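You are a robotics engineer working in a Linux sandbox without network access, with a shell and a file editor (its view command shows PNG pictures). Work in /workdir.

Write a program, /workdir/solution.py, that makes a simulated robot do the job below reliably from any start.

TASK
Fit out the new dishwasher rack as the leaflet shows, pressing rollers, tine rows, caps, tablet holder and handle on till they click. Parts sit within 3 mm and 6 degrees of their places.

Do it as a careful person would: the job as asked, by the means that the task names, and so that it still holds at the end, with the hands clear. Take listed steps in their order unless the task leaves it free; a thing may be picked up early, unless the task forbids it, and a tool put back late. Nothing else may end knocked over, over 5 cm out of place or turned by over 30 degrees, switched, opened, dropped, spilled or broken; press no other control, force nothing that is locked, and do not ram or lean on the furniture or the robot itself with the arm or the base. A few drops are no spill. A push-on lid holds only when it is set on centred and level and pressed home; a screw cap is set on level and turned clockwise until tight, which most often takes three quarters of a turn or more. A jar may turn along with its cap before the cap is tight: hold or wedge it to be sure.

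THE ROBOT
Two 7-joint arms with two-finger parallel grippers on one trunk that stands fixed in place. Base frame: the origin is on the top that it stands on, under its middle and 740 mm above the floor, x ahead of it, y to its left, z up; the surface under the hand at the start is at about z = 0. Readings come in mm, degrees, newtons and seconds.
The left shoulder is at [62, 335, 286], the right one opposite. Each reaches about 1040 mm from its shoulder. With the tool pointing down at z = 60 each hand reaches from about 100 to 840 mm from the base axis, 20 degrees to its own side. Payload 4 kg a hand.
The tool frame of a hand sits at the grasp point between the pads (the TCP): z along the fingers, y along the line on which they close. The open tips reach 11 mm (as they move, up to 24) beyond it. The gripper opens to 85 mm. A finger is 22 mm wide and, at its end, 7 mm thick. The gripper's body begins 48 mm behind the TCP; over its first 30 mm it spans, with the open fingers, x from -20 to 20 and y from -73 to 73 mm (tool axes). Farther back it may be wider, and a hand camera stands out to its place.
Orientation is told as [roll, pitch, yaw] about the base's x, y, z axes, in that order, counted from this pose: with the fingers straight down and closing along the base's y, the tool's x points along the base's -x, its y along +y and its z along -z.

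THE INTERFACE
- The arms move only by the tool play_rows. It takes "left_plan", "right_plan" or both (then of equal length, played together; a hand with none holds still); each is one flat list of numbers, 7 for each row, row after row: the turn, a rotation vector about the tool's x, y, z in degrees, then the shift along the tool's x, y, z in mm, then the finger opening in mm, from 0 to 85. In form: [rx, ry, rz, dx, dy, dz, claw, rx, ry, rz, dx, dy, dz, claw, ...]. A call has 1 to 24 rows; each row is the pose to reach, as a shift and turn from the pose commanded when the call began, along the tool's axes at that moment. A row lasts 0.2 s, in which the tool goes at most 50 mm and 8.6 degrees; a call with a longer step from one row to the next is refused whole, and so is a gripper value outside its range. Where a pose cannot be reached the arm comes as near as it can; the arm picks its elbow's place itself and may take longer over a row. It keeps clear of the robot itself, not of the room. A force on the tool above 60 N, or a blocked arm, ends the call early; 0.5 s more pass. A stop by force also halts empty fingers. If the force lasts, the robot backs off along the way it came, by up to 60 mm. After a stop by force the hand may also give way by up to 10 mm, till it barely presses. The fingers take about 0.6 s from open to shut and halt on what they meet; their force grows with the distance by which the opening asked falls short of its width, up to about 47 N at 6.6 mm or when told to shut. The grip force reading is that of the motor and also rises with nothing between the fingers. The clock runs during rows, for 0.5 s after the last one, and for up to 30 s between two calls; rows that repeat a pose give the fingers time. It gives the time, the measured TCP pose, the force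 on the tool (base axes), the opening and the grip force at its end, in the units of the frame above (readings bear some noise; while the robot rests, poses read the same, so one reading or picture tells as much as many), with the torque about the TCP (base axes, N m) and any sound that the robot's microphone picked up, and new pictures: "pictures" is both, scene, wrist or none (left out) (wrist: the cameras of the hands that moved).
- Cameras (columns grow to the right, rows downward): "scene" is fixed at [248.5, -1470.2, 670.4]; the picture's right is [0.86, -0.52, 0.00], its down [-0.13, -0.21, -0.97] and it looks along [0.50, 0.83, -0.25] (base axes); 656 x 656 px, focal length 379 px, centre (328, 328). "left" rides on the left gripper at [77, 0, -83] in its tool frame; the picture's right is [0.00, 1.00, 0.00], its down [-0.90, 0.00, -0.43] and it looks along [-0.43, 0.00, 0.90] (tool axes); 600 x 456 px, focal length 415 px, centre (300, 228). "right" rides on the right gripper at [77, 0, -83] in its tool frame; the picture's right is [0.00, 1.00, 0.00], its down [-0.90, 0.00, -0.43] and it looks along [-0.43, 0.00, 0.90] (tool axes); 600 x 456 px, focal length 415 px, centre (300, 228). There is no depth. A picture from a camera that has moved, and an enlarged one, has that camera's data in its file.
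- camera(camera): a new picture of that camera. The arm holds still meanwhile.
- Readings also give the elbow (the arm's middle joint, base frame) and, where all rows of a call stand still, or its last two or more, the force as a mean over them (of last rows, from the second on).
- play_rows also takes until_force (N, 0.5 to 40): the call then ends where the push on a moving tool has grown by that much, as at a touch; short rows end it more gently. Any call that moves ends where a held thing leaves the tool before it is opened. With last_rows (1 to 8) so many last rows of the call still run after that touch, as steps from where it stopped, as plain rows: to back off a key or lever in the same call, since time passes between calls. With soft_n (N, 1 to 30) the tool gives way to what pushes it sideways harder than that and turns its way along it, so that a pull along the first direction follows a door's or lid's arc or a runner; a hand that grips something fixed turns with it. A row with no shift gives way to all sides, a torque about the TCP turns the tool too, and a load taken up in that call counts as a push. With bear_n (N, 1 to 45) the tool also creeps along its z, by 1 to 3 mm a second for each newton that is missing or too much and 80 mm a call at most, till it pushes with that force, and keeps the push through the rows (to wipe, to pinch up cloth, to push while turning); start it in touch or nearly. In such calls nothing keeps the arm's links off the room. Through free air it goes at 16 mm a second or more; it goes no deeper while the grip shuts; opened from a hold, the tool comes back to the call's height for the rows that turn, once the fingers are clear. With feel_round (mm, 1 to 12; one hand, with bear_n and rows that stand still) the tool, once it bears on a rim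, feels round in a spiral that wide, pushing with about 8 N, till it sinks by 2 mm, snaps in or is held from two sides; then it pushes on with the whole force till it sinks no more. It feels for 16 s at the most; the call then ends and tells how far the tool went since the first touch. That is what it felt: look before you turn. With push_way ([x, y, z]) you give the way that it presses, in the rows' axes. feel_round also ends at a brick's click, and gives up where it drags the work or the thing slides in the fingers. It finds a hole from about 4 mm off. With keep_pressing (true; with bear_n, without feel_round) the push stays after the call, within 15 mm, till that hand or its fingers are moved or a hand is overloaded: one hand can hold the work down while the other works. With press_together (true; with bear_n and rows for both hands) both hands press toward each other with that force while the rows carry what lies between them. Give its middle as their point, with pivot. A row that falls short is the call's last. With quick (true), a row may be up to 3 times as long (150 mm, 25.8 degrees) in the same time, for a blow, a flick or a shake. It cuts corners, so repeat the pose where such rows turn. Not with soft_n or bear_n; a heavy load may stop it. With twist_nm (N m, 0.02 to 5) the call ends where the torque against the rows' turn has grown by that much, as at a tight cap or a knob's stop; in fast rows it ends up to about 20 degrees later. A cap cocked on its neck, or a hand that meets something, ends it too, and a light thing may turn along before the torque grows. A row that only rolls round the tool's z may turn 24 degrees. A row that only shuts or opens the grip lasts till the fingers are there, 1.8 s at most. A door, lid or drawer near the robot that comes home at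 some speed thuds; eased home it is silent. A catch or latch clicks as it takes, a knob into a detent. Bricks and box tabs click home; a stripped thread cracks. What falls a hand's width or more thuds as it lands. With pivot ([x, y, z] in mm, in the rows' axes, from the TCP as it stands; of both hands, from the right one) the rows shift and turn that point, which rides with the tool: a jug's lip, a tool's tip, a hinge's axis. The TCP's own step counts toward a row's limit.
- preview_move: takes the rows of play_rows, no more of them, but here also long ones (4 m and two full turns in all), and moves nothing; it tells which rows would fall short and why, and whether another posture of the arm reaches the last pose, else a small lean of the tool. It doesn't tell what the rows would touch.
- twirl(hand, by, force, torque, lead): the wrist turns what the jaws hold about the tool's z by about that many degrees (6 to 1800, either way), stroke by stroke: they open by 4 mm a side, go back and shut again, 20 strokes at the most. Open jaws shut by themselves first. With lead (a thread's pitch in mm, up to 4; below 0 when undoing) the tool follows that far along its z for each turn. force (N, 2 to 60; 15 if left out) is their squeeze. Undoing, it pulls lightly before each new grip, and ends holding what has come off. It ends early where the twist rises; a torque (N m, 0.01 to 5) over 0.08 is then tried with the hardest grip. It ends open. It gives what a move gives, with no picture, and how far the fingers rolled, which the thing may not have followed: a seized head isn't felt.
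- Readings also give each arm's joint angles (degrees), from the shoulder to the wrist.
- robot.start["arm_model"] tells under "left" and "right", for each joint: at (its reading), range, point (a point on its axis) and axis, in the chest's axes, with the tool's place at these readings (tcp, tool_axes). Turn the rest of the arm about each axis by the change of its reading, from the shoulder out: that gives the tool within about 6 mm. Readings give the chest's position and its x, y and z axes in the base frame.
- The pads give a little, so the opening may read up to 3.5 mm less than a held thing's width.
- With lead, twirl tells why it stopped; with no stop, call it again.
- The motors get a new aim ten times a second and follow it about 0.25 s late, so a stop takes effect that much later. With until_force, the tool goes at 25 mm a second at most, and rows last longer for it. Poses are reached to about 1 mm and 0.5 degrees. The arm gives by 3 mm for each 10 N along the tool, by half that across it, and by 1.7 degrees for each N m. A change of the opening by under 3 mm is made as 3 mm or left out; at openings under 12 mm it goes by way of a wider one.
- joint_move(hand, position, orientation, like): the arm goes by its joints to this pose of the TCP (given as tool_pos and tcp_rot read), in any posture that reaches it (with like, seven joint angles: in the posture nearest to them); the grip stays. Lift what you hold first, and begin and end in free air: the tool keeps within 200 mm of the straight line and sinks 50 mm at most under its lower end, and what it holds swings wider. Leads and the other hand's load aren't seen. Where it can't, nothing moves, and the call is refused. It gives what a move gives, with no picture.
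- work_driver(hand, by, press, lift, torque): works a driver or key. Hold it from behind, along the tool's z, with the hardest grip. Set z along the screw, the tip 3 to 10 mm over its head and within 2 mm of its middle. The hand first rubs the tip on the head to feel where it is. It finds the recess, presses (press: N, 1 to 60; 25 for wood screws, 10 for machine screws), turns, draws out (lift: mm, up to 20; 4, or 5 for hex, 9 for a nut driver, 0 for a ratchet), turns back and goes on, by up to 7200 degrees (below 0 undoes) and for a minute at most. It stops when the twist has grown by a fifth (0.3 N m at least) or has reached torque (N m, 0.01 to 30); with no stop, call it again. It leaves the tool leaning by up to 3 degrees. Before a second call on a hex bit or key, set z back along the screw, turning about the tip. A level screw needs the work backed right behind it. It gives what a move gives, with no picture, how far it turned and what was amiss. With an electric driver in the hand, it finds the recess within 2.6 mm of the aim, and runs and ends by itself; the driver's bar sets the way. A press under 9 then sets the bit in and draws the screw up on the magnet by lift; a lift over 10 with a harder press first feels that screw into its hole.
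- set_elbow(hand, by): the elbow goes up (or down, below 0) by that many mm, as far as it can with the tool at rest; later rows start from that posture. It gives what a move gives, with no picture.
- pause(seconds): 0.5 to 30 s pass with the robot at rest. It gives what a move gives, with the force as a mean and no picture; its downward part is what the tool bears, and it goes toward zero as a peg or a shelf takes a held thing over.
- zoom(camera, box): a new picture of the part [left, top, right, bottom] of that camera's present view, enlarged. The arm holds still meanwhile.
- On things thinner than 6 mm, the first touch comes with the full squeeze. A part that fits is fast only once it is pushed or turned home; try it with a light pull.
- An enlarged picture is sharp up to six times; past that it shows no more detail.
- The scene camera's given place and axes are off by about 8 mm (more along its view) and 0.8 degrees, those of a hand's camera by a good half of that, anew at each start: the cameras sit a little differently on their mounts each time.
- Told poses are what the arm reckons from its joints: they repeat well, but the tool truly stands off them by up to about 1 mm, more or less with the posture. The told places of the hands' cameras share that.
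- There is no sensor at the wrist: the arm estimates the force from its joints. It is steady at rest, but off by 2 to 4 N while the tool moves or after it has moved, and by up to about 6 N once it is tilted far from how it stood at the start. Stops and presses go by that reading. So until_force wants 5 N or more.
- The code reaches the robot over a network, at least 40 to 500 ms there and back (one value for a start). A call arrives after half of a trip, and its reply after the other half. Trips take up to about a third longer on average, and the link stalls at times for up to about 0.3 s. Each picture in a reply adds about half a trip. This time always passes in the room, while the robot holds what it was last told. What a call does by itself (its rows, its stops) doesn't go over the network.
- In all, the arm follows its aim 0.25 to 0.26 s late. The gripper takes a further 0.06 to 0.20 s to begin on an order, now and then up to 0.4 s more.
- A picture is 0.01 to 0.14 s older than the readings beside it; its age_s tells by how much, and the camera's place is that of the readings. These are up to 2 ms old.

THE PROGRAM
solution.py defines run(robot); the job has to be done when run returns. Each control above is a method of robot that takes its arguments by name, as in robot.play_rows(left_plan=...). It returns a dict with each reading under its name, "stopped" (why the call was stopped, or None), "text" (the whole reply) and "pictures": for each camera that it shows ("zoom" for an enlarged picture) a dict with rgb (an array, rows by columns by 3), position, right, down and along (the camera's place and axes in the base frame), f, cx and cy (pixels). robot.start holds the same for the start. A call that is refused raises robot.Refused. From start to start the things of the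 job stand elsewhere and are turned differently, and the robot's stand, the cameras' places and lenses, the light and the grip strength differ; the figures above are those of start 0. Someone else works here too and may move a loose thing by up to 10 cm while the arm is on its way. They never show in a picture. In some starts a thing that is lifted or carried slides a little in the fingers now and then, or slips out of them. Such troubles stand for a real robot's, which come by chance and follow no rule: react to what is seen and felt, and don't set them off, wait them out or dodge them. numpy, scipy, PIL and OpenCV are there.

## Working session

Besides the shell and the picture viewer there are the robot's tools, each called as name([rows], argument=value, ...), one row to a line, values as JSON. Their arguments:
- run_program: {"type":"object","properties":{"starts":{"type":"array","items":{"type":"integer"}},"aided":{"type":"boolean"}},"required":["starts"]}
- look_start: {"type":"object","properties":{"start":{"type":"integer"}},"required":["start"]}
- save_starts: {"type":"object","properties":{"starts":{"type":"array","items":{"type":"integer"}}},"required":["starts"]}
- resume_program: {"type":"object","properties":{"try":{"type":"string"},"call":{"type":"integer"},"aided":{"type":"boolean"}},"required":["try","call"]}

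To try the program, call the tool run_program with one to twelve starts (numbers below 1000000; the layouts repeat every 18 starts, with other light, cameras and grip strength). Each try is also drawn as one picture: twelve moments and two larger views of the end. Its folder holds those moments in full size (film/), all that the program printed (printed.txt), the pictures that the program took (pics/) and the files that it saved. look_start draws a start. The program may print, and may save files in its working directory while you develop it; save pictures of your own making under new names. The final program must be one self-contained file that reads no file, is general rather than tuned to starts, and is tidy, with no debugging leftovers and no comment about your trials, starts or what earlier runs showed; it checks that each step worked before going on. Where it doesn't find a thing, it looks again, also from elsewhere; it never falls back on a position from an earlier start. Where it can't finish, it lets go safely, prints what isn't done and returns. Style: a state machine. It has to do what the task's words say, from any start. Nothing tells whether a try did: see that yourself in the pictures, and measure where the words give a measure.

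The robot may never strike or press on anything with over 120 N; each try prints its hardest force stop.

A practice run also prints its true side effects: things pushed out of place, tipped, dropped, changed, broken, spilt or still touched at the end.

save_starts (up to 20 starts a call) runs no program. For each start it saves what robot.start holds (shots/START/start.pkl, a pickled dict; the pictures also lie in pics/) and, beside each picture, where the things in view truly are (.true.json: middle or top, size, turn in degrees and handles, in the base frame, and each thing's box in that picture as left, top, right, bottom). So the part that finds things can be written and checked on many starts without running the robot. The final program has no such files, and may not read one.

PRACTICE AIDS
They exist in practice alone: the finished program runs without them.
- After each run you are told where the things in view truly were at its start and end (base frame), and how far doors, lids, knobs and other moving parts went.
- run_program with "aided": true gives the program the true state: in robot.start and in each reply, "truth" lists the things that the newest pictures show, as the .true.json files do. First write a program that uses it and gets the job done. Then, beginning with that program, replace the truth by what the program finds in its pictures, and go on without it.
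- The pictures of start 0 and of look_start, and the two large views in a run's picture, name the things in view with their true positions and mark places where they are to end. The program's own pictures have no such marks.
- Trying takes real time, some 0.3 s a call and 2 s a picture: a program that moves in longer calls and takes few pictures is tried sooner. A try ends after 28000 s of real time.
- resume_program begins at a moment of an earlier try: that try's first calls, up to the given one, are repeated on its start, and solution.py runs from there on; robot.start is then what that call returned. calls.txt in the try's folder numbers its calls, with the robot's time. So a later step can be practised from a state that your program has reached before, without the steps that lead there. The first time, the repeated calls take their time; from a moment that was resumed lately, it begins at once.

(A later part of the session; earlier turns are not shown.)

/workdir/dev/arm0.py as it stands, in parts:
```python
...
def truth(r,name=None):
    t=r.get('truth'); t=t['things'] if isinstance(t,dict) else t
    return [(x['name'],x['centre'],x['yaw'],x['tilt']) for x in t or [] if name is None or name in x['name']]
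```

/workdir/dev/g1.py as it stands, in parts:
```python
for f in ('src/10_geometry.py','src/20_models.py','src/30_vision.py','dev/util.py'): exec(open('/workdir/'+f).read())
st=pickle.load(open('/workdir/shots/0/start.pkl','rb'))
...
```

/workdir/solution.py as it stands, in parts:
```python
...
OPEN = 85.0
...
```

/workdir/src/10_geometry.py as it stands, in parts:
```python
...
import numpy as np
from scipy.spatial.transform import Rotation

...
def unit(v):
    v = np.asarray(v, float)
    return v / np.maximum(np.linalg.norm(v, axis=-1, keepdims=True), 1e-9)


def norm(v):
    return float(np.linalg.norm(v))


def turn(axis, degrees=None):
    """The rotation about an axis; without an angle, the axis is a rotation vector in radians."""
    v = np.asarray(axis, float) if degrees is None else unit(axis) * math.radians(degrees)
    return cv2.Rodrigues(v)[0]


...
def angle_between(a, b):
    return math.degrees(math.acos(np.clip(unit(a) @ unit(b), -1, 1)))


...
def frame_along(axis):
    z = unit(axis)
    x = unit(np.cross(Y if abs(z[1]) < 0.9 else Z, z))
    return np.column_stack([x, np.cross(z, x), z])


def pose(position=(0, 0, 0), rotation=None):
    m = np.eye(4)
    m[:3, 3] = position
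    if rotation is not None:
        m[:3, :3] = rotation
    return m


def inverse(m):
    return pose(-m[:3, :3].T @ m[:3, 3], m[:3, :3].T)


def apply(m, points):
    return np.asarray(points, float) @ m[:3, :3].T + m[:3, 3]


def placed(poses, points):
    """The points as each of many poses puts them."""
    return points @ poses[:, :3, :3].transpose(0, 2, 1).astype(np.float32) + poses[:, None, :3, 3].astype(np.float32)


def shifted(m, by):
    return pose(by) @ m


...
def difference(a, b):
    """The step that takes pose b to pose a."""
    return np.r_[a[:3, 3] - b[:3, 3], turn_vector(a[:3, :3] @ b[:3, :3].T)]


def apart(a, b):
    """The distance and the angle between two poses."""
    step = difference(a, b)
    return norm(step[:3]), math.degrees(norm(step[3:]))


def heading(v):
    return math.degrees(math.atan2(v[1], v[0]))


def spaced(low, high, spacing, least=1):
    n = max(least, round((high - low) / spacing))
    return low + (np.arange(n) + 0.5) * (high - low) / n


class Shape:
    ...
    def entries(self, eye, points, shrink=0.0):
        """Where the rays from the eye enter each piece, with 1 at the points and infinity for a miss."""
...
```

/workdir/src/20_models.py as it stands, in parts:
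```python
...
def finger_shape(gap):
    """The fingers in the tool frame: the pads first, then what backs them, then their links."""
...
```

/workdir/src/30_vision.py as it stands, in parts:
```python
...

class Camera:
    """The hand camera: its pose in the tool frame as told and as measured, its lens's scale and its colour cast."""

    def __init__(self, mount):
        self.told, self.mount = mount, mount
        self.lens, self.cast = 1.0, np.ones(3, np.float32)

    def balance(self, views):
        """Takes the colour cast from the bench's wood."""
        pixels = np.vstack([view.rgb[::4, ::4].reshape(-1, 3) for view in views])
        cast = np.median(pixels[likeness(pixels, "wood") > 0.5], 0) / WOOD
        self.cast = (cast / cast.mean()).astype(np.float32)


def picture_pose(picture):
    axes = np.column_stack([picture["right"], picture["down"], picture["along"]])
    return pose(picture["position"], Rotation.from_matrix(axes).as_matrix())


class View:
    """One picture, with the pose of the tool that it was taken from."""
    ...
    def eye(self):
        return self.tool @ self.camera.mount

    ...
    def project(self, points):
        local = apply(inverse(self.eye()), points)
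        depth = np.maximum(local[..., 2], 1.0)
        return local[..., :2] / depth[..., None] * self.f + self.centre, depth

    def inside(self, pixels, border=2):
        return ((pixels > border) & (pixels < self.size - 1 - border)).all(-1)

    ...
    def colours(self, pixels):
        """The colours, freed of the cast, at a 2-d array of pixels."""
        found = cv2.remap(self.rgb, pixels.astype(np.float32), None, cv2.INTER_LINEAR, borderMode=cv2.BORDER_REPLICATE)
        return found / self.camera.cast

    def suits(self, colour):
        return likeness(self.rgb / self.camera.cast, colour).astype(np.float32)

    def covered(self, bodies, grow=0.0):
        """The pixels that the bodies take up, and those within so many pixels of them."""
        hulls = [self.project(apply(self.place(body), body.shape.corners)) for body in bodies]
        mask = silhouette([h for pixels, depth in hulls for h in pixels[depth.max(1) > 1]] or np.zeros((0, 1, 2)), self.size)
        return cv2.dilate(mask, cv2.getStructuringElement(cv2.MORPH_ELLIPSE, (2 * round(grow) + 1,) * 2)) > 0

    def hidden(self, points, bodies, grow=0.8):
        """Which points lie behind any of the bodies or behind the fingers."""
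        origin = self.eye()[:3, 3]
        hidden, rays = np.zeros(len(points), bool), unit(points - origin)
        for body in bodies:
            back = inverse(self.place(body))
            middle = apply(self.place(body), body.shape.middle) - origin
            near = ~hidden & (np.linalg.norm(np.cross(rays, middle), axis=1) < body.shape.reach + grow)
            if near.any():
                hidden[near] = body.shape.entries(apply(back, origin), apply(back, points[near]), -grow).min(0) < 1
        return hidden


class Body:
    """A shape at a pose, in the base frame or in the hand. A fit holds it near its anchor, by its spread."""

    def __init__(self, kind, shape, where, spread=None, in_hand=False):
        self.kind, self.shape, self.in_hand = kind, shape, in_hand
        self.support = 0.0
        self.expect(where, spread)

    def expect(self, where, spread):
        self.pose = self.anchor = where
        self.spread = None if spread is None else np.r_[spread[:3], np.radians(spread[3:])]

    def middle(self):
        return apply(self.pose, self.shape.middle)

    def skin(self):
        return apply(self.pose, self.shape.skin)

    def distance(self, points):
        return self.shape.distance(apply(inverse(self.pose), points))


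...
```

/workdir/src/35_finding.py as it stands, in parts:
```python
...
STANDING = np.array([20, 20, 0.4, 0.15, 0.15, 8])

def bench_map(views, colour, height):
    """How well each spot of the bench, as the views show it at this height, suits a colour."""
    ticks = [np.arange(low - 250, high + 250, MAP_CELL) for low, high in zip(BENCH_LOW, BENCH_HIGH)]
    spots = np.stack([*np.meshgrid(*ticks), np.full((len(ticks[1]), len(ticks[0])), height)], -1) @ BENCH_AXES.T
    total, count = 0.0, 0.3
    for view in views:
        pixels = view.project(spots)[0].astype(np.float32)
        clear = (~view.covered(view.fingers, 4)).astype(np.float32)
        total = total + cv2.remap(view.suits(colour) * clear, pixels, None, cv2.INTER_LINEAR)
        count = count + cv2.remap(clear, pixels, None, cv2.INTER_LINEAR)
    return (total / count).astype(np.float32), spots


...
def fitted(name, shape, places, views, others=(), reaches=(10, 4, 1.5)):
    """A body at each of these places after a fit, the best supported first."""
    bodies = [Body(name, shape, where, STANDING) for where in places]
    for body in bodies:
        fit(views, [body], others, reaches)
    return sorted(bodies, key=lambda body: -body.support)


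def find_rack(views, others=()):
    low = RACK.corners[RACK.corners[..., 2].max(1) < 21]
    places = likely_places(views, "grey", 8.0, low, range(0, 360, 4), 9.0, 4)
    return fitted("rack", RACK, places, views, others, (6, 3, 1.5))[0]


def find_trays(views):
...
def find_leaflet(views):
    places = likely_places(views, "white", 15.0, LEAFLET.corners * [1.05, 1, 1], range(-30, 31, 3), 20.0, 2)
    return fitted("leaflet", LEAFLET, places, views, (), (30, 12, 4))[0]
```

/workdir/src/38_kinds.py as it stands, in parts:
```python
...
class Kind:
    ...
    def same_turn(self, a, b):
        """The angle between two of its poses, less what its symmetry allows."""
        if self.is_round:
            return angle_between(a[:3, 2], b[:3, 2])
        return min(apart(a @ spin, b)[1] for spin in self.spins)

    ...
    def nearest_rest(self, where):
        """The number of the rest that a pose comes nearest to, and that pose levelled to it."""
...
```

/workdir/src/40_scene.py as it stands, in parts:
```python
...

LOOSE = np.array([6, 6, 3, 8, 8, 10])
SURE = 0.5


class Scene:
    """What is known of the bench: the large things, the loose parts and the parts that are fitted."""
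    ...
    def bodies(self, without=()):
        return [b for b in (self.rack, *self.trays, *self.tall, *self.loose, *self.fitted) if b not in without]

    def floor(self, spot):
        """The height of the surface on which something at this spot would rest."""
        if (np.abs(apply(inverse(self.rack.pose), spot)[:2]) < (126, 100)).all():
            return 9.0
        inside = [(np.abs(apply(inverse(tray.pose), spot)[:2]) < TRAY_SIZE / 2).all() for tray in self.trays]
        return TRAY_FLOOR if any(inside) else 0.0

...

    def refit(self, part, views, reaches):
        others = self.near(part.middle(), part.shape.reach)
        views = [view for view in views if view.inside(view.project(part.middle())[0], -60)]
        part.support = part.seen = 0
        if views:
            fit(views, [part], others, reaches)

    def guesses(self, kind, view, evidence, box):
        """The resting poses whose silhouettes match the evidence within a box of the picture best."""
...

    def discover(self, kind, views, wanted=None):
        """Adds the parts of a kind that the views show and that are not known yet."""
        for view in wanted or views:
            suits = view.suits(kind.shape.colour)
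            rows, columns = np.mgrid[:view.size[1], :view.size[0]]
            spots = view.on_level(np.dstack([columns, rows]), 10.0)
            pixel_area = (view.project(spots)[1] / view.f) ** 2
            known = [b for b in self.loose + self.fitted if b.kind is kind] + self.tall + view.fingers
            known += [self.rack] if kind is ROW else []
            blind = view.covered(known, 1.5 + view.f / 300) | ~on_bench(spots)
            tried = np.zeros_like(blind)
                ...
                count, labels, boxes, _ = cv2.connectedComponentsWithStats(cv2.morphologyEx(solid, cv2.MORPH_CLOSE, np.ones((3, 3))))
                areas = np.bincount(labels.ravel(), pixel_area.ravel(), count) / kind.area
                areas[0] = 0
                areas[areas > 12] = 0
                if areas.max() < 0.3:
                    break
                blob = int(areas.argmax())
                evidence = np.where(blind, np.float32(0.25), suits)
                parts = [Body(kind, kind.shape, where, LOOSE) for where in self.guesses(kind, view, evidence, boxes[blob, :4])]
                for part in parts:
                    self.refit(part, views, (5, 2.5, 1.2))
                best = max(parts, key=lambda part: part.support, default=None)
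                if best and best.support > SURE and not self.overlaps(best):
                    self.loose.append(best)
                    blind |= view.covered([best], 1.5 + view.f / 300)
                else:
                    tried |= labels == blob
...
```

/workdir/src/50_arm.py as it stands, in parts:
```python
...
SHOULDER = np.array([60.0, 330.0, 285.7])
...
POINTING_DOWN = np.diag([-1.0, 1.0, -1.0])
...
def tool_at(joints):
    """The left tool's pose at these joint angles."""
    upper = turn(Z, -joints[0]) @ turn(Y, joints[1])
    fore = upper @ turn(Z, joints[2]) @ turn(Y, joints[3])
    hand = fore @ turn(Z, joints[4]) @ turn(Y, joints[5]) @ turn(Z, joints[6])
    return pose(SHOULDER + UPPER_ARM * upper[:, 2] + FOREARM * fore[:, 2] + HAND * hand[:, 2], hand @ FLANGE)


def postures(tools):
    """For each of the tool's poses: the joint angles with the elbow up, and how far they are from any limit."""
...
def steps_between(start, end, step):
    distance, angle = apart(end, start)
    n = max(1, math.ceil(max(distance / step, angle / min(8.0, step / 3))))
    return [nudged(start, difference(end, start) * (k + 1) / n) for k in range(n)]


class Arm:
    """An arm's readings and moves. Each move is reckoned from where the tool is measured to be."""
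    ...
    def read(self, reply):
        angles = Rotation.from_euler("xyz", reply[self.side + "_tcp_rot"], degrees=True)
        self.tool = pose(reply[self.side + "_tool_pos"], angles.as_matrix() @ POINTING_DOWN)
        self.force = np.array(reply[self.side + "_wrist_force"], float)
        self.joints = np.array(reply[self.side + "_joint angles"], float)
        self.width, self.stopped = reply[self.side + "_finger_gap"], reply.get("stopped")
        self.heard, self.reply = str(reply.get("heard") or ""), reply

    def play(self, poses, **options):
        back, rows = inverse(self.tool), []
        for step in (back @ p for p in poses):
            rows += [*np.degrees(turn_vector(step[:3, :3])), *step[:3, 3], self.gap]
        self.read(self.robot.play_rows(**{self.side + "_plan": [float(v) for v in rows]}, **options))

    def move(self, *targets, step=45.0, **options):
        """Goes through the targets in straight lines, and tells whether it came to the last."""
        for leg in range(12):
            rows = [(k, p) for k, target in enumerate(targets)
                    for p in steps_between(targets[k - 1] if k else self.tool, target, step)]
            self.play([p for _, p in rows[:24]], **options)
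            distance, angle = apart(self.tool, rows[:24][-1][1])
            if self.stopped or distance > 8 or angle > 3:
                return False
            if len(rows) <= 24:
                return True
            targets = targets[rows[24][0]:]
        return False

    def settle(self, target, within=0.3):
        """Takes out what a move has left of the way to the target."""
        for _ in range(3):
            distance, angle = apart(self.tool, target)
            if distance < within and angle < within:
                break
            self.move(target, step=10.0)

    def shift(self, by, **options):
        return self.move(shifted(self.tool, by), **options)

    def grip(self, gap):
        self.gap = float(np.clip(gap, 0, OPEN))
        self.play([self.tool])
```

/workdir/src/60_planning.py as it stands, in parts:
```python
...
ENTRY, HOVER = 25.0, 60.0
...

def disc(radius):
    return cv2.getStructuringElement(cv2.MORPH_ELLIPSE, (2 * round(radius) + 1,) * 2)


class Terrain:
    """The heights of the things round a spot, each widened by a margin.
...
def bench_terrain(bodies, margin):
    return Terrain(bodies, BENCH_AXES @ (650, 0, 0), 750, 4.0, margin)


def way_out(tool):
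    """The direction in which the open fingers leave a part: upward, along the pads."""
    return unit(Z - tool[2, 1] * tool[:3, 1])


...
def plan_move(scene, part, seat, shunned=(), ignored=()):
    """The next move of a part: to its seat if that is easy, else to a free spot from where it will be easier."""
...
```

```bash
cd /workdir && python3 - <<'E'
s=open('src/30_vision.py').read()
a=s.index('    def hidden(self'); b=s.index('class Body:')
s=s[:a]+'''    def hidden(self, points, bodies):
        return hidden_from(self.eye()[:3, 3], points, [(body.shape, self.place(body)) for body in bodies])

    def shows(self, body, others):
        """The share of a body that lies in the picture with nothing before it."""
        points = apply(self.place(body), body.shape.skin[::max(1, len(body.shape.skin) // 60)])
        others = [other for other in [*others, *self.fingers] if other is not body]
        return (self.inside(self.project(points)[0]) & ~self.hidden(points, others)).mean()

    def hollows(self, body, others):
        """For each of a body's holes that faces the camera: by what share it is darker than its rim."""
        place, found = self.place(body), []
        angles = spaced(0, 2 * math.pi, math.pi / 12)
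        for centre, normal, radius in body.shape.marks:
            ring = np.column_stack([np.cos(angles), np.sin(angles)]) @ frame_along(normal)[:, :2].T
            points = apply(place, centre + np.array([0.3 * radius, 0.6 * radius, radius + 1.3])[:, None, None] * ring)
            pixels = self.project(points)[0]
            clear = self.inside(pixels) & ~self.hidden(points.reshape(-1, 3), [*others, *self.fingers]).reshape(3, -1)
            if clear.mean() > 0.6 and unit(self.eye()[:3, 3] - apply(place, centre)) @ place[:3, :3] @ normal > 0.3:
                light = np.where(clear, self.colours(pixels).sum(-1), np.nan)
                found.append(1 - np.nanmean(light[:2]) / np.nanmean(light[2]))
        return found


'''+s[b:]
s=s.replace('''class Camera:''','''def hidden_from(eye, points, things):
    """Which points lie behind any of the things, each of which is a shape and its pose."""
    hidden, rays, grow = np.zeros(len(points), bool), unit(points - eye), 0.8
    for shape, place in things:
        back, middle = inverse(place), apply(place, shape.middle) - eye
        near = ~hidden & (np.linalg.norm(np.cross(rays, middle), axis=1) < shape.reach + grow)
        if near.any():
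            hidden[near] = shape.entries(apply(back, eye), apply(back, points[near]), -grow).min(0) < 1
    return hidden


def disc(radius):
    return cv2.getStructuringElement(cv2.MORPH_ELLIPSE, (2 * round(radius) + 1,) * 2)


class Camera:''')
s=s.replace('cv2.dilate(mask, cv2.getStructuringElement(cv2.MORPH_ELLIPSE, (2 * round(grow) + 1,) * 2))','cv2.dilate(mask, disc(grow))')
s=s.replace('        self.support = 0.0\n','        self.support, self.setbacks = 0.0, 0\n')
open('src/30_vision.py','w').write(s)
s=open('src/60_planning.py').read()
s=s.replace('''def disc(radius):
    return cv2.getStructuringElement(cv2.MORPH_ELLIPSE, (2 * round(radius) + 1,) * 2)


''','')
open('src/60_planning.py','w').write(s)

s=open('src/50_arm.py').read()
a=s.index('    def move(self'); b=s.index('    def settle')
s=s[:a]+'''    def move(self, *targets, step=45.0, **options):
        """Goes through the targets in straight lines, and tells whether it came to the last."""
        while True:
            rows = [(k, p) for k, target in enumerate(targets)
                    for p in steps_between(targets[k - 1] if k else self.tool, target, step)]
            rows.append(rows[-1])
            self.play([p for _, p in rows[:24]], **options)
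            distance, angle = apart(self.tool, rows[:24][-1][1])
            if self.stopped or distance > 8 or angle > 3:
                return False
            if len(rows) <= 25:
                return True
            targets = targets[rows[24][0]:]

'''+s[b:]
open('src/50_arm.py','w').write(s)

s=open('src/40_scene.py').read()
a=s.index('                parts = [Body(kind, kind.shape, where, LOOSE)')
s=s[:a]+'''                best = self.identify(kind, self.guesses(kind, view, evidence, boxes[blob, :4]), views)
                if best and best.support > SURE and not self.overlaps(best):
                    self.loose.append(best)
                    blind |= view.covered([best], 1.5 + view.f / 300)
                else:
                    tried |= labels == blob

    def identify(self, kind, poses, views):
        """The part, fitted from one of these poses or turned end for end, that suits the views best."""
        def tried(where):
            part = Body(kind, kind.shape, where, LOOSE)
            self.refit(part, views, (5, 2.5, 1.2))
            hollows = [h for view in views for h in view.hollows(part, self.near(part.middle(), 0))]
            return part.support + (np.clip(np.mean(hollows) - 0.08, -0.15, 0.2) if hollows else 0), part

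        options = [tried(where) for where in poses]
        if not options:
            return None
        best = max(options, key=lambda option: option[0])
        flipped = best[1].pose @ pose(2 * kind.shape.middle[2] * Z, UPSIDE_DOWN)
        return max(best, tried(flipped), key=lambda option: option[0])[1]

    def level(self, part, views):
        """Refines a part's pose, and takes it to be at rest on the floor if the views bear that out."""
        part.expect(part.pose, LOOSE)
        self.refit(part, views, (1.2, 0.6))
        level = part.kind.nearest_rest(part.pose)[1]
        sink = apply(level, part.shape.skin)[:, 2].min() - self.floor(part.middle())
        if part.kind.same_turn(level, part.pose) < 10 and abs(sink) < 2.5:
            rested = Body(part.kind, part.shape, shifted(level, -sink * Z), AT_REST)
            self.refit(rested, views, (1.2, 0.6), part)
            if rested.support > part.support - 0.04:
                part.pose, part.support = rested.pose, rested.support

    def overlaps(self, part):
        others = [other for other in self.near(part.middle(), 0) if other is not part]
        return any((other.distance(part.skin()) < -1.5).mean() > 0.1 for other in others)

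    def missing(self, kind):
        return len(kind.seats) - sum(part.kind is kind for part in self.loose + self.fitted)

    def update(self, views):
        """Refits the loose parts that the views show, forgets those that are gone, and looks for any that are missing."""
        for part in list(self.loose):
            showing = [view for view in views if view.shows(part, self.near(part.middle(), 0)) > 0.7]
            if showing:
                part.expect(part.pose, LOOSE)
                self.refit(part, showing, (3, 1.2))
                if part.support < SURE or self.overlaps(part):
                    self.loose.remove(part)
        for kind in LEAFLET_ORDER:
            if self.missing(kind) > 0:
                self.discover(kind, views)

    def follow_rack(self, views, others=(), reaches=(4, 1.5, 0.6)):
        """Refits the rack, with the fitted parts on it, and tells whether it was found near its last place."""
        before = self.rack.pose
        self.rack.expect(standing(before), NUDGED)
        fit(views, [self.rack], [*self.tall, *self.loose, *self.fitted, *others], reaches)
        found = self.rack.support > SURE
        self.move_rack(self.rack.pose if found else before)
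        return found

    def move_rack(self, where):
        self.rack.pose = where
        for part in self.fitted:
            part.pose = where @ part.seat
'''
s=s.replace('''    def refit(self, part, views, reaches):
        others = self.near(part.middle(), part.shape.reach)
''','''    def refit(self, part, views, reaches, without=None):
        others = [other for other in self.near(part.middle(), part.shape.reach) if other is not without]
''')
s=s.replace('''LOOSE = np.array([6, 6, 3, 8, 8, 10])
''','''LOOSE = np.array([6, 6, 3, 8, 8, 10])
AT_REST = np.array([3, 3, 0.2, 0.1, 0.1, 5])
NUDGED = np.array([3, 3, 0.15, 0.05, 0.05, 1.5])
''')
s=s.replace('def discover(self, kind, views, wanted=None):','def discover(self, kind, views):').replace('for view in wanted or views:','for view in views:')
open('src/40_scene.py','w').write(s)
s=open('src/35_finding.py').read()
s=s.replace('''def bench_map(''','''def standing(where):
    """The nearest pose that stands flat on the bench."""
    return pose(where[:3, 3] * [1, 1, 0], turn(Z, heading(where[:3, 0])))


def bench_map(''')
open('src/35_finding.py','w').write(s)
E
cat > src/70_hand.py <<'E'


# ---------------------------------------------------------------- moving about and looking

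CLEARANCE = 20.0
TOUCH = 7.0


class Stuck(Exception):
    """The job cannot go on."""


class Hand(Arm):
    """The left arm with its camera. It keeps clear of what the scene knows, and may hold a part."""

    def __init__(self, robot):
        super().__init__(robot, "left")
        self.camera = Camera(inverse(self.tool) @ picture_pose(robot.start["pictures"]["left"]))
        self.scene = self.held = None

    def picture(self):
        return View(self.robot.camera(camera="left")["pictures"]["left"], self.camera, self.width)

    def clearance(self, tools, margin):
        """How high above everything within a margin the hand and its load are at these poses."""
        points = [PALM_POINTS[::2], finger_shape(round(self.width)).corners[:, ::4].reshape(-1, 3)]
        if self.held:
            points.append(apply(self.held.pose, self.held.shape.corners[:, ::2]).reshape(-1, 3))
        points = placed(tools, np.vstack(points).astype(np.float32))
        if not self.scene:
            return points[..., 2].min(1) - LEAFLET_SIZE[1]
        return bench_terrain(self.scene.bodies(), margin).above(points).min(1)

    def above(self, tool, least=0.0):
        """The pose straight above a pose, by at least so much, from which the hand can travel."""
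        return shifted(tool, max(least, CLEARANCE - self.clearance(tool[None], CLEARANCE)[0]) * Z)

    def travel(self, target):
        """Goes to a pose as the joints would, raised wherever that is needed to clear things."""
        start, end = self.joints, postures(target[None])[0][0]
        between = [tool_at(start + (end - start) * share) for share in spaced(0, 1, 1.5 / max(np.abs(end - start).max(), 1.5))]
        tools = np.array([self.tool, *between, target])
        lifts = maximum_filter1d(np.maximum(CLEARANCE - self.clearance(tools, CLEARANCE), 0), 5)
        path = [self.tool]
        for tool, following in itertools.pairwise([*map(shifted, tools, lifts[:, None] * Z), target]):
            distance, angle = apart(following, path[-1])
            if distance > 42 or angle > 7.5 or abs(following[2, 3] - tool[2, 3]) > 12 or tool[2, 3] - path[-1][2, 3] > 12:
                path.append(tool)
        if not self.move(*path[1:], target):
            self.swing(target, end)

    def swing(self, target, joints):
        """Reaches a pose by a joint move high above the bench, when rows fail to."""
        self.move(self.above(self.tool, 60))
        high = self.above(target, 60)
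        angles = Rotation.from_matrix(high[:3, :3] @ POINTING_DOWN).as_euler("xyz", degrees=True)
        self.read(self.robot.joint_move(
            hand="left", position=high[:3, 3].tolist(), orientation=angles.tolist(), like=joints.tolist()))
        self.move(target, step=20.0)

    def creep(self, *targets, step=5.0, force=TOUCH):
        """Moves slowly, and stops at a touch; tells whether it got through untouched."""
        return self.move(*targets, step=step, until_force=force)

    def look(self, spot, toward, distance, down=None, part=None):
        """A picture of a spot from about this direction and distance; down is where its lower edge should lie."""
        ways = [unit(toward)] + [turn(Z, a) @ turn(Y, tilt) @ -Z for tilt in range(10, 60, 12) for a in range(0, 360, 30)]
        eyes, costs = [], []
        for way in ways:
            cost = angle_between(way, toward)
            if part:
                things = [(b.shape, b.pose) for b in self.scene.near(spot, 0) if b is not part]
                cost += 100 * hidden_from(spot - distance * way, part.skin()[::7], things).mean()
            for roll in range(0, 360, 15):
                axes = frame_along(way) @ turn(Z, roll)
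                for farther in (0, 40, 90):
                    eyes.append(pose(spot - (distance + farther) * way, axes))
                    costs.append(cost + 0.25 * farther + (0 if down is None else 0.4 * angle_between(axes[:, 1], down)))
        tools = np.array(eyes) @ inverse(self.camera.mount)
        joints, ease = postures(tools)
        costs += 0.06 * np.abs(joints - self.joints).max(1) + 0.5 * np.maximum(15 - ease, 0) + 1000 * (ease < 3)
        best = np.argsort(costs)[:800]
        lack = np.maximum(CLEARANCE - self.clearance(tools[best], CLEARANCE), 0)
        best = (costs[best] + 5 * lack).argmin(), best
        self.travel(shifted(tools[best[1][best[0]]], lack[best[0]] * Z))
        return self.picture()
E
sed -i 's/^from scipy.spatial.transform import Rotation/from scipy.ndimage import maximum_filter1d\nfrom scipy.spatial.transform import Rotation/' src/10_geometry.py
python3 - <<'E'
s=open('/workdir/src/70_hand.py').read()
s=s.replace('''        best = np.argsort(costs)[:800]
        lack = np.maximum(CLEARANCE - self.clearance(tools[best], CLEARANCE), 0)
        best = (costs[best] + 5 * lack).argmin(), best
        self.travel(shifted(tools[best[1][best[0]]], lack[best[0]] * Z))
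''','''        order = np.argsort(costs)[:800]
        lack = np.maximum(CLEARANCE - self.clearance(tools[order], CLEARANCE), 0)
        best = (costs[order] + 5 * lack).argmin()
        self.travel(shifted(tools[order[best]], lack[best] * Z))
''').replace("costs += 0.06","costs = np.array(costs) + 0.06")
open('/workdir/src/70_hand.py','w').write(s)
E
cat > src/80_job.py <<'E'


# ---------------------------------------------------------------- the job

PARKED = pose((450, -330, 300), turn(Z, -90) @ POINTING_DOWN)
ALONG, ACROSS = BENCH_AXES[:, 0], BENCH_AXES[:, 1]
SURVEY_SPOTS = [BENCH_AXES @ (along, -120, 0) for along in (970, 730, 490, 250)]
STEADY = np.array([0.7, 0.7, 0.3, 1, 1, 1.5])
GRIPPED = np.array([0.7, 0.4, 0.7, 1, 2.5, 2])
SLID = np.array([4, 0.5, 4, 3, 12, 6])
SEATED = np.array([1, 1, 3, 3, 3, 3])
MOST_PRESS, MOST_SETBACKS = 50.0, 10


class Job:
    """The state machine. Each state is a method that returns the next state, or None at the end."""

    def __init__(self, robot):
        self.robot, self.hand = robot, Hand(robot)
        self.open_seats = [(kind, seat) for kind in LEAFLET_ORDER for seat in kind.seats]
        self.scene = self.part = self.plan = self.views = None
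        self.setbacks, self.searches, self.shunned = 0, 0, []

    @property
    def kind(self):
        return self.open_seats[0][0]

    def setback(self, what, then):
        """Notes that something went wrong, and goes on to a state unless that has happened too often."""
        print(f"{self.kind.name}: {what}")
        self.setbacks += 1
        if self.part:
            self.part.setbacks += 1
        if self.setbacks > MOST_SETBACKS:
            raise Stuck(f"too many setbacks with a {self.kind.name}")
        return then

    def overview(self):
        return [self.hand.look(spot, -Z, 500, -ALONG) for spot in SURVEY_SPOTS]

    def park(self):
        """Takes the right arm out of the way."""
        Arm(self.robot, "right").move(PARKED)
        return self.survey

    def survey(self):
        """Finds the large things, measures the camera's mount on the rack, and finds the parts."""
        hand, views = self.hand, self.overview()
        hand.camera.balance(views)
        rack = find_rack(views)
        hand.scene = Scene(rack, [], find_leaflet(views))
        spot = rack.pose[:3, 3] + 20 * Z
        closer = [hand.look(spot, toward - Z, distance, down) for toward, distance, down in (
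            (0.5 * ALONG, 380, -ACROSS), (0.5 * ACROSS, 380, ACROSS), (-0.45 * ALONG, 380, -ALONG), (0.3 * ACROSS, 260, -ACROSS))]
        rack.expect(standing(rack.pose), STANDING)
        fit(views + closer, [rack], (), (18, 10, 5, 2.5, 1.2, 0.6), calibrate=True)
        if rack.support < 0.7:
            hand.scene, hand.camera.mount, hand.camera.lens = None, hand.camera.told, 1.0
            return self.setback("the rack was not made out", self.survey)
        self.scene = hand.scene = Scene(rack, find_trays(views), find_leaflet(views))
        for kind in LEAFLET_ORDER:
            self.scene.discover(kind, views)
        return self.choose

    def choose(self):
        """Picks the loose part to deal with next."""
        if not self.open_seats:
            return self.check
        parts = [part for part in self.scene.loose if part.kind is self.kind]
        if not parts:
            return self.search
        self.part = min(parts, key=lambda part: (
            part.setbacks, part.kind.nearest_rest(part.pose)[0], part.support < 0.65, norm(part.middle() - SHOULDER)))
        return self.inspect

    def search(self):
        """Looks over the whole bench again."""
        self.part = None
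        self.scene.update(self.overview())
        return self.setback("looked for it again", self.choose)

    def look_round(self):
        """Looks from farther off at where the part was last."""
        spot = self.part.middle() * [1, 1, 0]
        self.hand.grip(OPEN)
        self.scene.update([self.hand.look(spot, side * 0.25 * ALONG - Z, 360) for side in (-1, 1)])
        return self.choose

    def inspect(self):
        """Looks closely at the part from both its ends."""
        part, scene, kind = self.part, self.scene, self.kind
        if self.hand.gap < OPEN:
            self.hand.grip(OPEN)
        way = unit(part.pose[:3, 2 if abs(part.pose[2, 2]) < 0.7 else 1] * [1, 1, 0])
        distance = 185 + 0.6 * part.shape.reach
        views = [self.hand.look(part.middle(), side * 0.8 * way - Z, distance, part=part) for side in (-1, 1)]
        scene.loose.remove(part)
        found = scene.identify(kind, [part.pose, *scene.guesses_round(part, views)], views)
        if found.support < SURE + 0.1 or scene.overlaps(found):
            return self.setback("it is not where it was seen", self.look_round)
        part.pose = found.pose
        scene.loose.append(part)
        scene.update(views)
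        scene.level(part, views)
        if abs(part.pose[2, 2]) < 0.7 and abs(part.pose[:3, 2] @ way) < 0.6:
            return self.setback("it lies otherwise than it seemed", self.inspect)
        return self.prepare

    def prepare(self):
        """Plans the part's next move."""
        seat = self.scene.rack.pose @ self.open_seats[0][1]
        self.plan = plan_move(self.scene, self.part, seat, self.shunned)
        if not self.plan:
            return self.setback("no way to take it was found", self.choose)
        self.part.pose = self.plan.start
        self.target = inverse(self.scene.rack.pose) @ self.plan.end
        return self.grasp

    def grasp(self):
        """Makes sure from just above that the part is still there, goes down round it and shuts the fingers."""
        hand, part, plan = self.hand, self.part, self.plan
        tool = part.pose @ plan.grip
        hand.travel(hand.above(shifted(tool, ENTRY * way_out(tool)), HOVER - ENTRY))
        part.expect(part.pose, STEADY)
        self.scene.refit(part, [hand.picture()], (2.5, 1.2, 0.6))
        if part.support < SURE or apart(part.pose, part.anchor)[0] > 2.5:
            part.pose = part.anchor
            return self.setback("it has moved", self.inspect)
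        tool = part.pose @ plan.grip
        hand.grip(plan.start_gap)
        hand.creep(shifted(tool, ENTRY * way_out(tool)))
        hand.creep(tool, step=4.0)
        if apart(hand.tool, tool)[0] > 2.5:
            self.withdraw(plan.start_gap)
            self.shunned.append(plan.grip)
            return self.setback("the fingers met something", self.inspect)
        hand.settle(tool)
        hand.grip(plan.hold.width - (2.5 if self.kind is BASKET else 8))
        if not self.holds():
            self.withdraw(plan.start_gap)
            self.shunned.append(plan.grip)
            return self.setback("the fingers did not close on it", self.inspect)
        self.scene.loose.remove(part)
        hand.held = Body(part.kind, part.shape, inverse(plan.grip), GRIPPED, in_hand=True)
        hand.creep(shifted(hand.tool, 15 * Z), force=15.0)
        return self.carry

    def holds(self):
        return -4.0 < self.hand.width - self.plan.hold.width < 2.0

    def withdraw(self, gap):
        """Opens the fingers and takes them up and away."""
        hand = self.hand
        hand.held = None
        hand.grip(gap)
        clear = shifted(hand.tool, ENTRY * way_out(hand.tool))
        hand.move(clear, step=8.0)
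        hand.move(hand.above(clear, HOVER - ENTRY), step=25.0)

    def goal(self, height=0.0):
        """The tool's pose that puts the held part so high above its next place."""
        where = self.scene.rack.pose @ self.target if self.plan.is_seating else self.plan.end
        return shifted(where @ inverse(self.hand.held.pose), height * Z)

    def measure_held(self, view):
        """Measures how the part sits in the fingers, and tells whether it is still there."""
        held, before = self.hand.held, self.hand.held.pose
        held.expect(before, SLID)
        fit([view], [held], (), (6, 3, 1.2, 0.6))
        distance, angle = norm(held.middle() - apply(before, held.shape.middle)), self.kind.same_turn(held.pose, before)
        if distance < 1.8 and angle < 4:
            held.expect(before, GRIPPED)
            fit([view], [held], (), (1.2, 0.6))
        return self.holds() and held.support > 0.35

    def carry(self):
        """Takes the part to above its next place."""
        hand = self.hand
        hand.travel(hand.above(self.goal(), self.kind.lead + 25))
        view = hand.picture()
        if not self.measure_held(view):
            return self.lose
        if not self.plan.is_seating:
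            return self.set_down
        if not self.scene.follow_rack([view], [hand.held]):
            raise Stuck("the rack has moved")
        return self.align

    def lose(self):
        """Deals with a part that has left the fingers."""
        self.hand.held = None
        self.hand.grip(OPEN)
        self.part = None
        return self.setback("it slipped out", self.search)

    def set_down(self):
        """Sets the part down on the bench, to be taken up anew."""
        hand = self.hand
        hand.creep(self.goal(6))
        hand.creep(self.goal(0.3), step=1.5)
        self.part.pose = hand.tool @ hand.held.pose
        self.scene.loose.append(self.part)
        self.withdraw(self.plan.end_gap)
        self.shunned = []
        return self.inspect

    def align(self):
        """Brings the part to just above its seat, and measures both in one picture."""
        hand = self.hand
        hand.creep(self.goal(self.kind.lead + 8))
        view = hand.picture()
        if not self.measure_held(view):
            return self.lose
        self.scene.follow_rack([view], [hand.held], (2, 0.6))
        return self.insert

    def height(self):
        return self.hand.tool[2, 3] - self.goal()[2, 3]

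    def insert(self):
        """Lowers the part on to its seat till it touches."""
        hand, kind = self.hand, self.kind
        hand.move(self.goal(kind.lead + 3), step=5.0)
        hand.settle(self.goal(kind.lead + 3))
        hand.creep(self.goal(-2.5), step=max(1.5, kind.lead / 16))
        if self.height() > 4:
            hand.shift((kind.lead + 8 - self.height()) * Z, step=5.0)
            return self.setback("it did not go on its seat", self.align)
        return self.press if kind.clicks else self.release

    def press(self):
        """Presses the part home, a little harder each time, till it clicks."""
        hand, pushed = self.hand, 0.0
        while "snap" not in hand.heard and hand.force[2] < MOST_PRESS and pushed < 30:
            hand.shift(-2 * Z)
            pushed += 2
        self.clicked = "snap" in hand.heard
        hand.shift(max(hand.force[2] - 3, 0) / 2.5 * Z)
        return self.release

    def release(self):
        self.withdraw(self.plan.end_gap)
        return self.verify

    def verify(self):
        """Looks whether the part sits on its seat."""
        scene, part = self.scene, self.part
        self.hand.grip(OPEN)
        view = self.hand.picture()
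        part.pose = scene.rack.pose @ self.target
        scene.follow_rack([view], [part], (2, 0.6))
        part.expect(scene.rack.pose @ self.target, SEATED)
        scene.refit(part, [view], (3, 1.2, 0.6))
        distance, angle = apart(part.pose, part.anchor)[0], self.kind.same_turn(part.pose, part.anchor)
        if part.support < 0.4 or distance > 2.8 or angle > 5 or (self.kind.clicks and not self.clicked):
            scene.loose.append(part)
            return self.setback("it is not home", self.inspect)
        print(f"fitted a {self.kind.name}")
        part.seat = self.target
        scene.fitted.append(part)
        self.open_seats.pop(0)
        self.setbacks, self.shunned = 0, []
        return self.choose

    def check(self):
        return None


def run(robot):
    job = Job(robot)
    state = job.park
    while state:
        state = state()
E
python3 - <<'E'
s=open('/workdir/src/40_scene.py').read()
s=s.replace('''    def discover(self''','''    def guesses_round(self, part, views):
        """Resting poses for whatever of a part's colour the views show about its place."""
        poses = []
        for view in views:
            alike = [other for other in self.loose + self.fitted if other.kind is part.kind]
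            evidence = np.where(view.covered(alike + view.fingers, 2), np.float32(0.25), view.suits(part.shape.colour))
            pixel, depth = view.project(part.middle())
            half = 8 * view.f / depth
            poses += self.guesses(part.kind, view, evidence, np.r_[pixel - half, 2 * half, 2 * half])[:2]
        return poses

    def discover(self''')
open('/workdir/src/40_scene.py','w').write(s)
E
cat > dev/debug.py <<'E'


# ======== debug
import pickle, time, traceback, sys
np.set_printoptions(precision=1,suppress=True,linewidth=200)
DEG=np.array([1,1,1,57.3,57.3,57.3])
LOG=open('log.txt','w')
def log(*a): print(*a,file=LOG,flush=True)
_print=print
def print(*a,**k):
    _print(*a,**k)
    if 'file' not in k: _print('>>>',*a,file=LOG,flush=True)
class Spy:
    def __init__(s,r): s.r=r; s.n=0; s.truth=None; s.start=r.start; s.Refused=r.Refused; s.t=0
    def __getattr__(s,k):
        f=getattr(s.r,k)
        def g(**kw):
            s.n+=1; rep=f(**kw); s.t=rep.get('t',s.t)
            if rep.get('truth'): s.truth=rep['truth']
            if k!='camera' and 'left_tool_pos' in rep:
                ex={a:b for a,b in rep.items() if (' ' in a and 'joint' not in a and 'chest' not in a) or a in('heard','stopped') and b}
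                log('    #%d %s %s n=%d p%s F%s w%.1f/%.0f %s'%(s.n,k[:4],{a:b for a,b in kw.items() if 'plan' not in a} or '',len(kw.get('left_plan',()))//7,np.array(rep['left_tool_pos']),np.array(rep['left_wrist_force']),rep['left_finger_gap'],rep['left_grip_force'],ex or ''))
            elif k=='camera': log('    #%d camera'%s.n)
            return rep
        return g
def nm(b): return getattr(b.kind,'name',b.kind)
_fit=fit
def fit(views,bodies,others=(),reaches=(3.0,1.2,0.6),calibrate=False):
    _fit(views,bodies,others,reaches,calibrate)
    caller=sys._getframe(1).f_code.co_name
    if caller=='refit': caller=sys._getframe(2).f_code.co_name
    if caller in('fitted',) or (caller=='tried' and sys._getframe(3).f_code.co_name!='inspect' and sys._getframe(4).f_code.co_name!='inspect' and sys._getframe(5).f_code.co_name!='inspect'): return
    for b in bodies:
        if caller=='update' and b.support>.7: continue
        ex=''
        if caller=='tried': ex='z%s hol %s'%(b.pose[:3,2],np.array([h for v in views for h in v.hollows(b,[])])*100)
        log('      fit %s %s sup %.2f n%d d%s at%s %s'%(caller,nm(b),b.support,b.seen,difference(b.pose,b.anchor)*DEG,b.middle(),ex))
def desc(kind,p):
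    if not p: return 'NONE'
    a,b=p.start@p.grip,p.end@p.grip
    f=lambda t:'%d%s/%d'%(angle_between(t[:3,2],-Z),'u' if t[2,0]>0 else 'd',abs(np.degrees(np.arcsin(t[2,1]))))
    return '%s%.1f h%d %s>%s g%d,%d part-in-tool %s pick %s place %s'%('S' if p.is_seating else 'r%d:'%kind.nearest_rest(p.end)[0],p.cost,kind.holds.index(p.hold),f(a),f(b),p.start_gap,p.end_gap,apply(inverse(p.grip),p.hold.middle),a[:3,3],b[:3,3])
_picture=Hand.picture
def picture(self):
    v=_picture(self); v.n=self.robot.n; v.gap=self.width; SEEN.append(v); return v
Hand.picture=picture
SEEN=[]
def lite(b): return None if b is None else (nm(b),b.pose,b.in_hand)
def run(robot):
    robot=Spy(robot); job=Job(robot); state=job.park; t0=time.process_time(); R=[]
    _ins=Job.insert
    try:
        while state:
            name=state.__name__; log('== %s  #%d t=%.0f cpu=%.0f'%(name,robot.n,robot.t,time.process_time()-t0))
            held=job.hand.held
            state=state()
            if name=='prepare': log('   plan',desc(job.kind,job.plan))
            if name in('insert','press') and job.hand.held: log('   off goal',difference(job.hand.tool,job.goal())*DEG)
            if name=='survey' and job.scene: log('   cam',difference(job.hand.camera.mount,job.hand.camera.told)*DEG,job.hand.camera.lens,[(nm(b)[-4:],round(b.support,2)) for b in job.scene.bodies() ])
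            if name in('inspect','verify') and robot.truth and job.part:
                T=robot.truth['things'] if isinstance(robot.truth,dict) else robot.truth
                t=min(T,key=lambda t:norm(job.part.middle()-t['centre'])); log('   truth',t['name'],job.part.middle()-t['centre'],t['tilt'],'mine %.0f'%angle_between(job.part.pose[:3,2],Z),t['foot_top_z'])
            if job.scene:
                c=job.hand.camera
                R.append(dict(state=name,n=robot.n,views=[(v.n,v.gap,v.tool) for v in SEEN],cam=(c.told,c.mount,c.lens,c.cast),loose=[lite(b) for b in job.scene.loose],fitted=[lite(b) for b in job.scene.fitted],big=[lite(b) for b in [job.scene.rack,*job.scene.trays,*job.scene.tall]],held=lite(job.hand.held or held),part=lite(job.part),seats=len(job.open_seats)))
                pickle.dump(R,open('rec.pkl','wb'))
            del SEEN[:]
            if STOP and len(job.open_seats)<=STOP: break
    except Exception:
        log(traceback.format_exc()); _print(traceback.format_exc()[-700:])
STOP=0
E
cat > build.sh <<'E'
#!/bin/bash
cd /workdir
if [ "$1" = final ]; then cat src/*.py > solution.py; else cat src/*.py dev/debug.py > solution.py; [ -n "$1" ] && echo "$1" >> solution.py; fi
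python3 -m py_compile solution.py && wc -l solution.py
E
chmod +x build.sh; ./build.sh STOP=14
```

```text
1866 solution.py
```

run_program(starts=[0], aided=true)

```text
start 0: the program ran to its end; ended at 208 s after 112 calls; force stops 0; side effects: none; picture: runs/014_start0/film.png
truly, at the start (base frame, mm): wire rack frame middle [461.0, 394.0, 44.0], turned 46.0 degrees; cutlery holder middle [663.0, 529.0, 35.0], turned 45.0 degrees; cutlery divider middle [722.0, 589.0, 45.0], turned 45.0 degrees; tine row middle [371.0, -10.0, 30.0], turned 45.0 degrees; tine row middle [334.0, 26.0, 30.0], turned 45.0 degrees; tine row middle [298.0, 63.0, 30.0], turned 45.0 degrees; tine row middle [260.0, 126.0, 12.0], turned -124.0 degrees; rack handle middle [167.0, 130.0, 13.0], turned -143.0 degrees; roller clip middle [764.0, 410.0, 21.0], turned 45.0 degrees; roller clip middle [802.0, 449.0, 21.0], turned 45.0 degrees; roller clip middle [841.0, 488.0, 21.0], turned 45.0 degrees; roller clip middle [945.0, 568.0, 9.0], turned -127.0 degrees; prong cap middle [435.0, 118.0, 11.0], turned 173.0 degrees; prong cap middle [298.0, 260.0, 11.0], turned -29.0 degrees; prong cap middle [447.0, 68.0, 11.0], turned -172.0 degrees; prong cap middle [522.0, 96.0, 7.0], turned -4.0 degrees
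truly, at the end (base frame, mm): wire rack frame middle [461.0, 394.0, 44.0], turned 46.0 degrees; cutlery holder middle [663.0, 529.0, 35.0], turned 45.0 degrees; cutlery divider middle [722.0, 589.0, 45.0], turned 45.0 degrees; tine row middle [371.0, -10.0, 30.0], turned 45.0 degrees; tine row middle [334.0, 26.0, 30.0], turned 45.0 degrees; tine row middle [298.0, 63.0, 30.0], turned 45.0 degrees; tine row middle [260.0, 126.0, 12.0], turned -124.0 degrees; rack handle middle [167.0, 130.0, 13.0], turned -143.0 degrees; roller clip middle [764.0, 410.0, 21.0], turned 45.0 degrees; roller clip middle [802.0, 449.0, 21.0], turned 45.0 degrees; roller clip middle [841.0, 488.0, 21.0], turned 45.0 degrees; roller clip middle [945.0, 568.0, 9.0], turned -127.0 degrees; tablet holder middle [758.0, 656.0, 18.0], turned 93.0 degrees; parts tray middle [756.0, 538.0, 6.0], turned 45.0 degrees
roller clip: it is not where it was seen
roller clip: it is not where it was seen
roller clip: it is not where it was seen
roller clip: it is not where it was seen
roller clip: it is not where it was seen
roller clip: it is not where it was seen
roller clip: it is not where it was seen
roller clip: it is not where it was seen
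roller clip: it is not where it was seen
roller clip: it is not where it was seen
roller clip: it is not where it was seen
Traceback (most recent call last):
  File "solution.py", line 1850, in run
    state=state()
  File "solution.py", line 1621, in inspect
    return self.setback("it is not where it was seen", self.look_round)
           ~~~~~~~~~~~~^^^^^^^^^^^^^^^^^^^^^^^^^^^^^^^^^^^^^^^^^^^^^^^^
  File "solution.py", line 1556, in setback
    raise Stuck(f"too many setbacks with a {self.kind.name}")
<run_path>.Stuck: too many setbacks with a roller clip
```

```bash
cd /workdir && head -70 runs/014_start0/log.txt | cut -c1-200; ls runs/014_start0/pics | head -40 | tr '\n' ' '
```

```text
== park  #0 t=0 cpu=0
    #1 play  n=0 p[409.5 474.5 350.1] F[0.  0.1 0.4] w85.2/0 
== survey  #1 t=3 cpu=0
    #2 play  n=22 p[746.8 576.4 392.1] F[ 0.  -0.6 -1. ] w85.2/0 
    #3 camera
    #4 play  n=8 p[576.4 406.5 391.4] F[-0.1  2.2  0.1] w85.2/0 
    #5 camera
    #6 play  n=8 p[407.4 237.1 392.8] F[-1.6  2.1 -2.5] w85.2/0 
    #7 camera
    #8 play  n=8 p[237.5  66.2 391.1] F[ 0.2  2.1 -2.3] w85.2/0 
    #9 camera
    #10 play  n=16 p[438.6 347.4 290.3] F[-0.3  0.7  0.3] w85.2/0 
    #11 camera
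    #12 play  n=24 p[511.4 324.6 278.4] F[-0.2  3.   0. ] w85.2/0 
    #13 play  n=2 p[514.5 324.2 278.4] F[-3.8  0.7  0.8] w85.2/0 
    #14 camera
    #15 play  n=14 p[506.1 456.5 282.8] F[ 0.2  0.3 -1.3] w85.2/0 
    #16 camera
    #17 play  n=16 p[501.1 333.7 156.9] F[ 0.8  3.4 -0.2] w85.2/0 
    #18 camera
      fit survey rack sup 0.88 n9663 d[ 5.5  1.3  0.1 -0.   0.  -0. ] at[461.9 393.9  44.1] 
   cam [ 2.3  1.5  0.4 -0.   0.3 -0.3] 1.0011106529339422 [('rack', 0.88), ('tray', 0.9), ('tray', 0.74), ('obot', 0.0), ('flet', 0.8), ('clip', 0.83), ('clip', 0.76), ('clip', 0.77), ('clip', 0.79), 
== choose  #18 t=38 cpu=11
== inspect  #18 t=38 cpu=11
    #19 play  n=12 p[728.6 424.2 119.4] F[-1.9  2.1  0.5] w85.2/0 
    #20 camera
    #21 play  n=22 p[754.6 355.  111.3] F[ 0.2  1.8 -1.2] w85.2/0 
    #22 camera
      fit tried roller clip sup 0.47 n232 d[ 1.2  0.7 -1.8  2.4 -2.   0.5] at[763.6 410.5  20.4] z[-0. -0.  1.] hol []
      fit tried roller clip sup 0.47 n232 d[-1.5  1.6 -0.1  1.7 -1.  -3. ] at[763.6 410.5  20.4] z[-0. -0.  1.] hol []
      fit tried roller clip sup 0.33 n239 d[ 1.4 -0.5  0.2  5.9  4.5 -3.1] at[757.9 415.6  20.9] z[-0.1  0.1 -1. ] hol []
      fit tried roller clip sup 0.47 n232 d[ 0.3 -0.  -0.1  1.7 -1.  -3. ] at[763.6 410.5  20.4] z[-0. -0.  1.] hol []
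      fit tried roller clip sup 0.36 n236 d[-0.5 -0.8  4.7  2.8 -0.7 -0.5] at[763.3 410.5  25.2] z[ 0.   0.1 -1. ] hol []
>>> roller clip: it is not where it was seen
   truth roller clip [-1.   0.4  1.1] 0 mine 1 [4.0, 37.0]
== look_round  #22 t=53 cpu=12
    #23 play  n=1 p[754.4 355.3 111. ] F[ 0.3  1.7 -1.2] w85.2/0 {'left_mean force': [0.23, 1.77, -1.18], 'right_mean force': [0.53, 2.13, 0.1]}
    #24 play  n=10 p[773.9 436.9 252.3] F[ 0.7  0.7 -0.5] w85.2/0 
    #25 camera
    #26 play  n=7 p[687.6 349.7 235.4] F[-0.1  4.  -0.5] w85.2/0 
    #27 camera
      fit update roller clip sup 0.69 n279 d[ 0.8 -0.2 -2.  -1.6 -0.4 -0.7] at[841.4 488.1  19.5] 
== choose  #27 t=60 cpu=12
== inspect  #27 t=60 cpu=12
    #28 play  n=15 p[758. 460. 115.] F[-0.1  0.4 -1.8] w85.2/0 
    #29 camera
    #30 play  n=20 p[793.7 394.  110.3] F[-0.2  1.6  0.3] w85.2/0 
    #31 camera
      fit tried roller clip sup 0.47 n230 d[ 1.   0.5 -0.3  0.5 -1.1  0.1] at[802.8 449.2  20.6] z[-0. -0.  1.] hol []
      fit tried roller clip sup 0.47 n230 d[-0.6  1.4  0.2  1.2 -1.7 -3. ] at[802.8 449.1  20.6] z[-0. -0.  1.] hol []
      fit tried roller clip sup 0.35 n237 d[ 1.3 -1.8 -1.2  5.7 -0.1 -3.2] at[799.1 452.9  19.3] z[ 0.   0.1 -1. ] hol []
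      fit tried roller clip sup 0.48 n229 d[ 0.5 -0.8  0.1  1.4 -1.5 -3. ] at[802.7 449.2  20.6] z[-0. -0.  1.] hol []
      fit tried roller clip sup 0.39 n235 d[-0.3 -0.6  4.5  2.5  0.3 -0.7] at[802.3 449.3  25.1] z[ 0.   0.1 -1. ] hol []
>>> roller clip: it is not where it was seen
   truth roller clip [ 0.1 -0.1 -0.1] 0 mine 1 [4.0, 37.0]
== look_round  #31 t=69 cpu=13
    #32 play  n=1 p[793.6 394.1 110.4] F[-0.2  1.7  0.2] w85.2/0 {'left_mean force': [-0.22, 1.65, 0.19], 'right_mean force': [0.55, 2.15, 0.06]}
    #33 play  n=10 p[791.3 469.4 253.2] F[-1.1  0.4  0.2] w85.2/0 
    #34 camera
    #35 play  n=6 p[726.5 388.  234.5] F[-0.6  0.5 -1.8] w85.2/0 
    #36 camera
      fit update roller clip sup 0.58 n149 d[ 0.2  1.3 -0.7 -3.7 -2.4 -1.7] at[946.  568.5   6.8] 
== choose  #36 t=75 cpu=14
== inspect  #36 t=75 cpu=14
    #37 play  n=13 p[718.4 421.  115.4] F[-0.7  0.5 -0.5] w85.2/0 
    #38 camera
    #39 play  n=19 p[754.4 355.8 108.7] F[-2.1  1.2  0. ] w85.2/0 
    #40 camera
      fit tried roller clip sup 0.47 n228 d[ 0.7  0.7 -0.5  1.4 -0.6 -0.1] at[763.7 410.3  20.4] z[-0. -0.  1.] hol []
      fit tried roller clip sup 0.47 n228 d[-1.   1.5 -0.1  1.5 -0.8 -2.9] at[763.7 410.3  20.4] z[-0. -0.  1.] hol []
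000_left.json 000_left.png 000_right.json 000_right.png 000_scene.json 000_scene.png 004_left.json 004_left.png 006_left.json 006_left.png 009_left.json 009_left.png 011_left.json 011_left.png 014_left.json 014_left.png 018_left.json 018_left.png 020_left.json 020_left.png 023_left.json 023_left.png 026_left.json 026_left.png 029_left.json 029_left.png 032_left.json 032_left.png 035_left.json 035_left.png 037_left.json 037_left.png 040_left.json 040_left.png 043_left.json 043_left.png 046_left.json 046_left.png 048_left.json 048_left.png 
```

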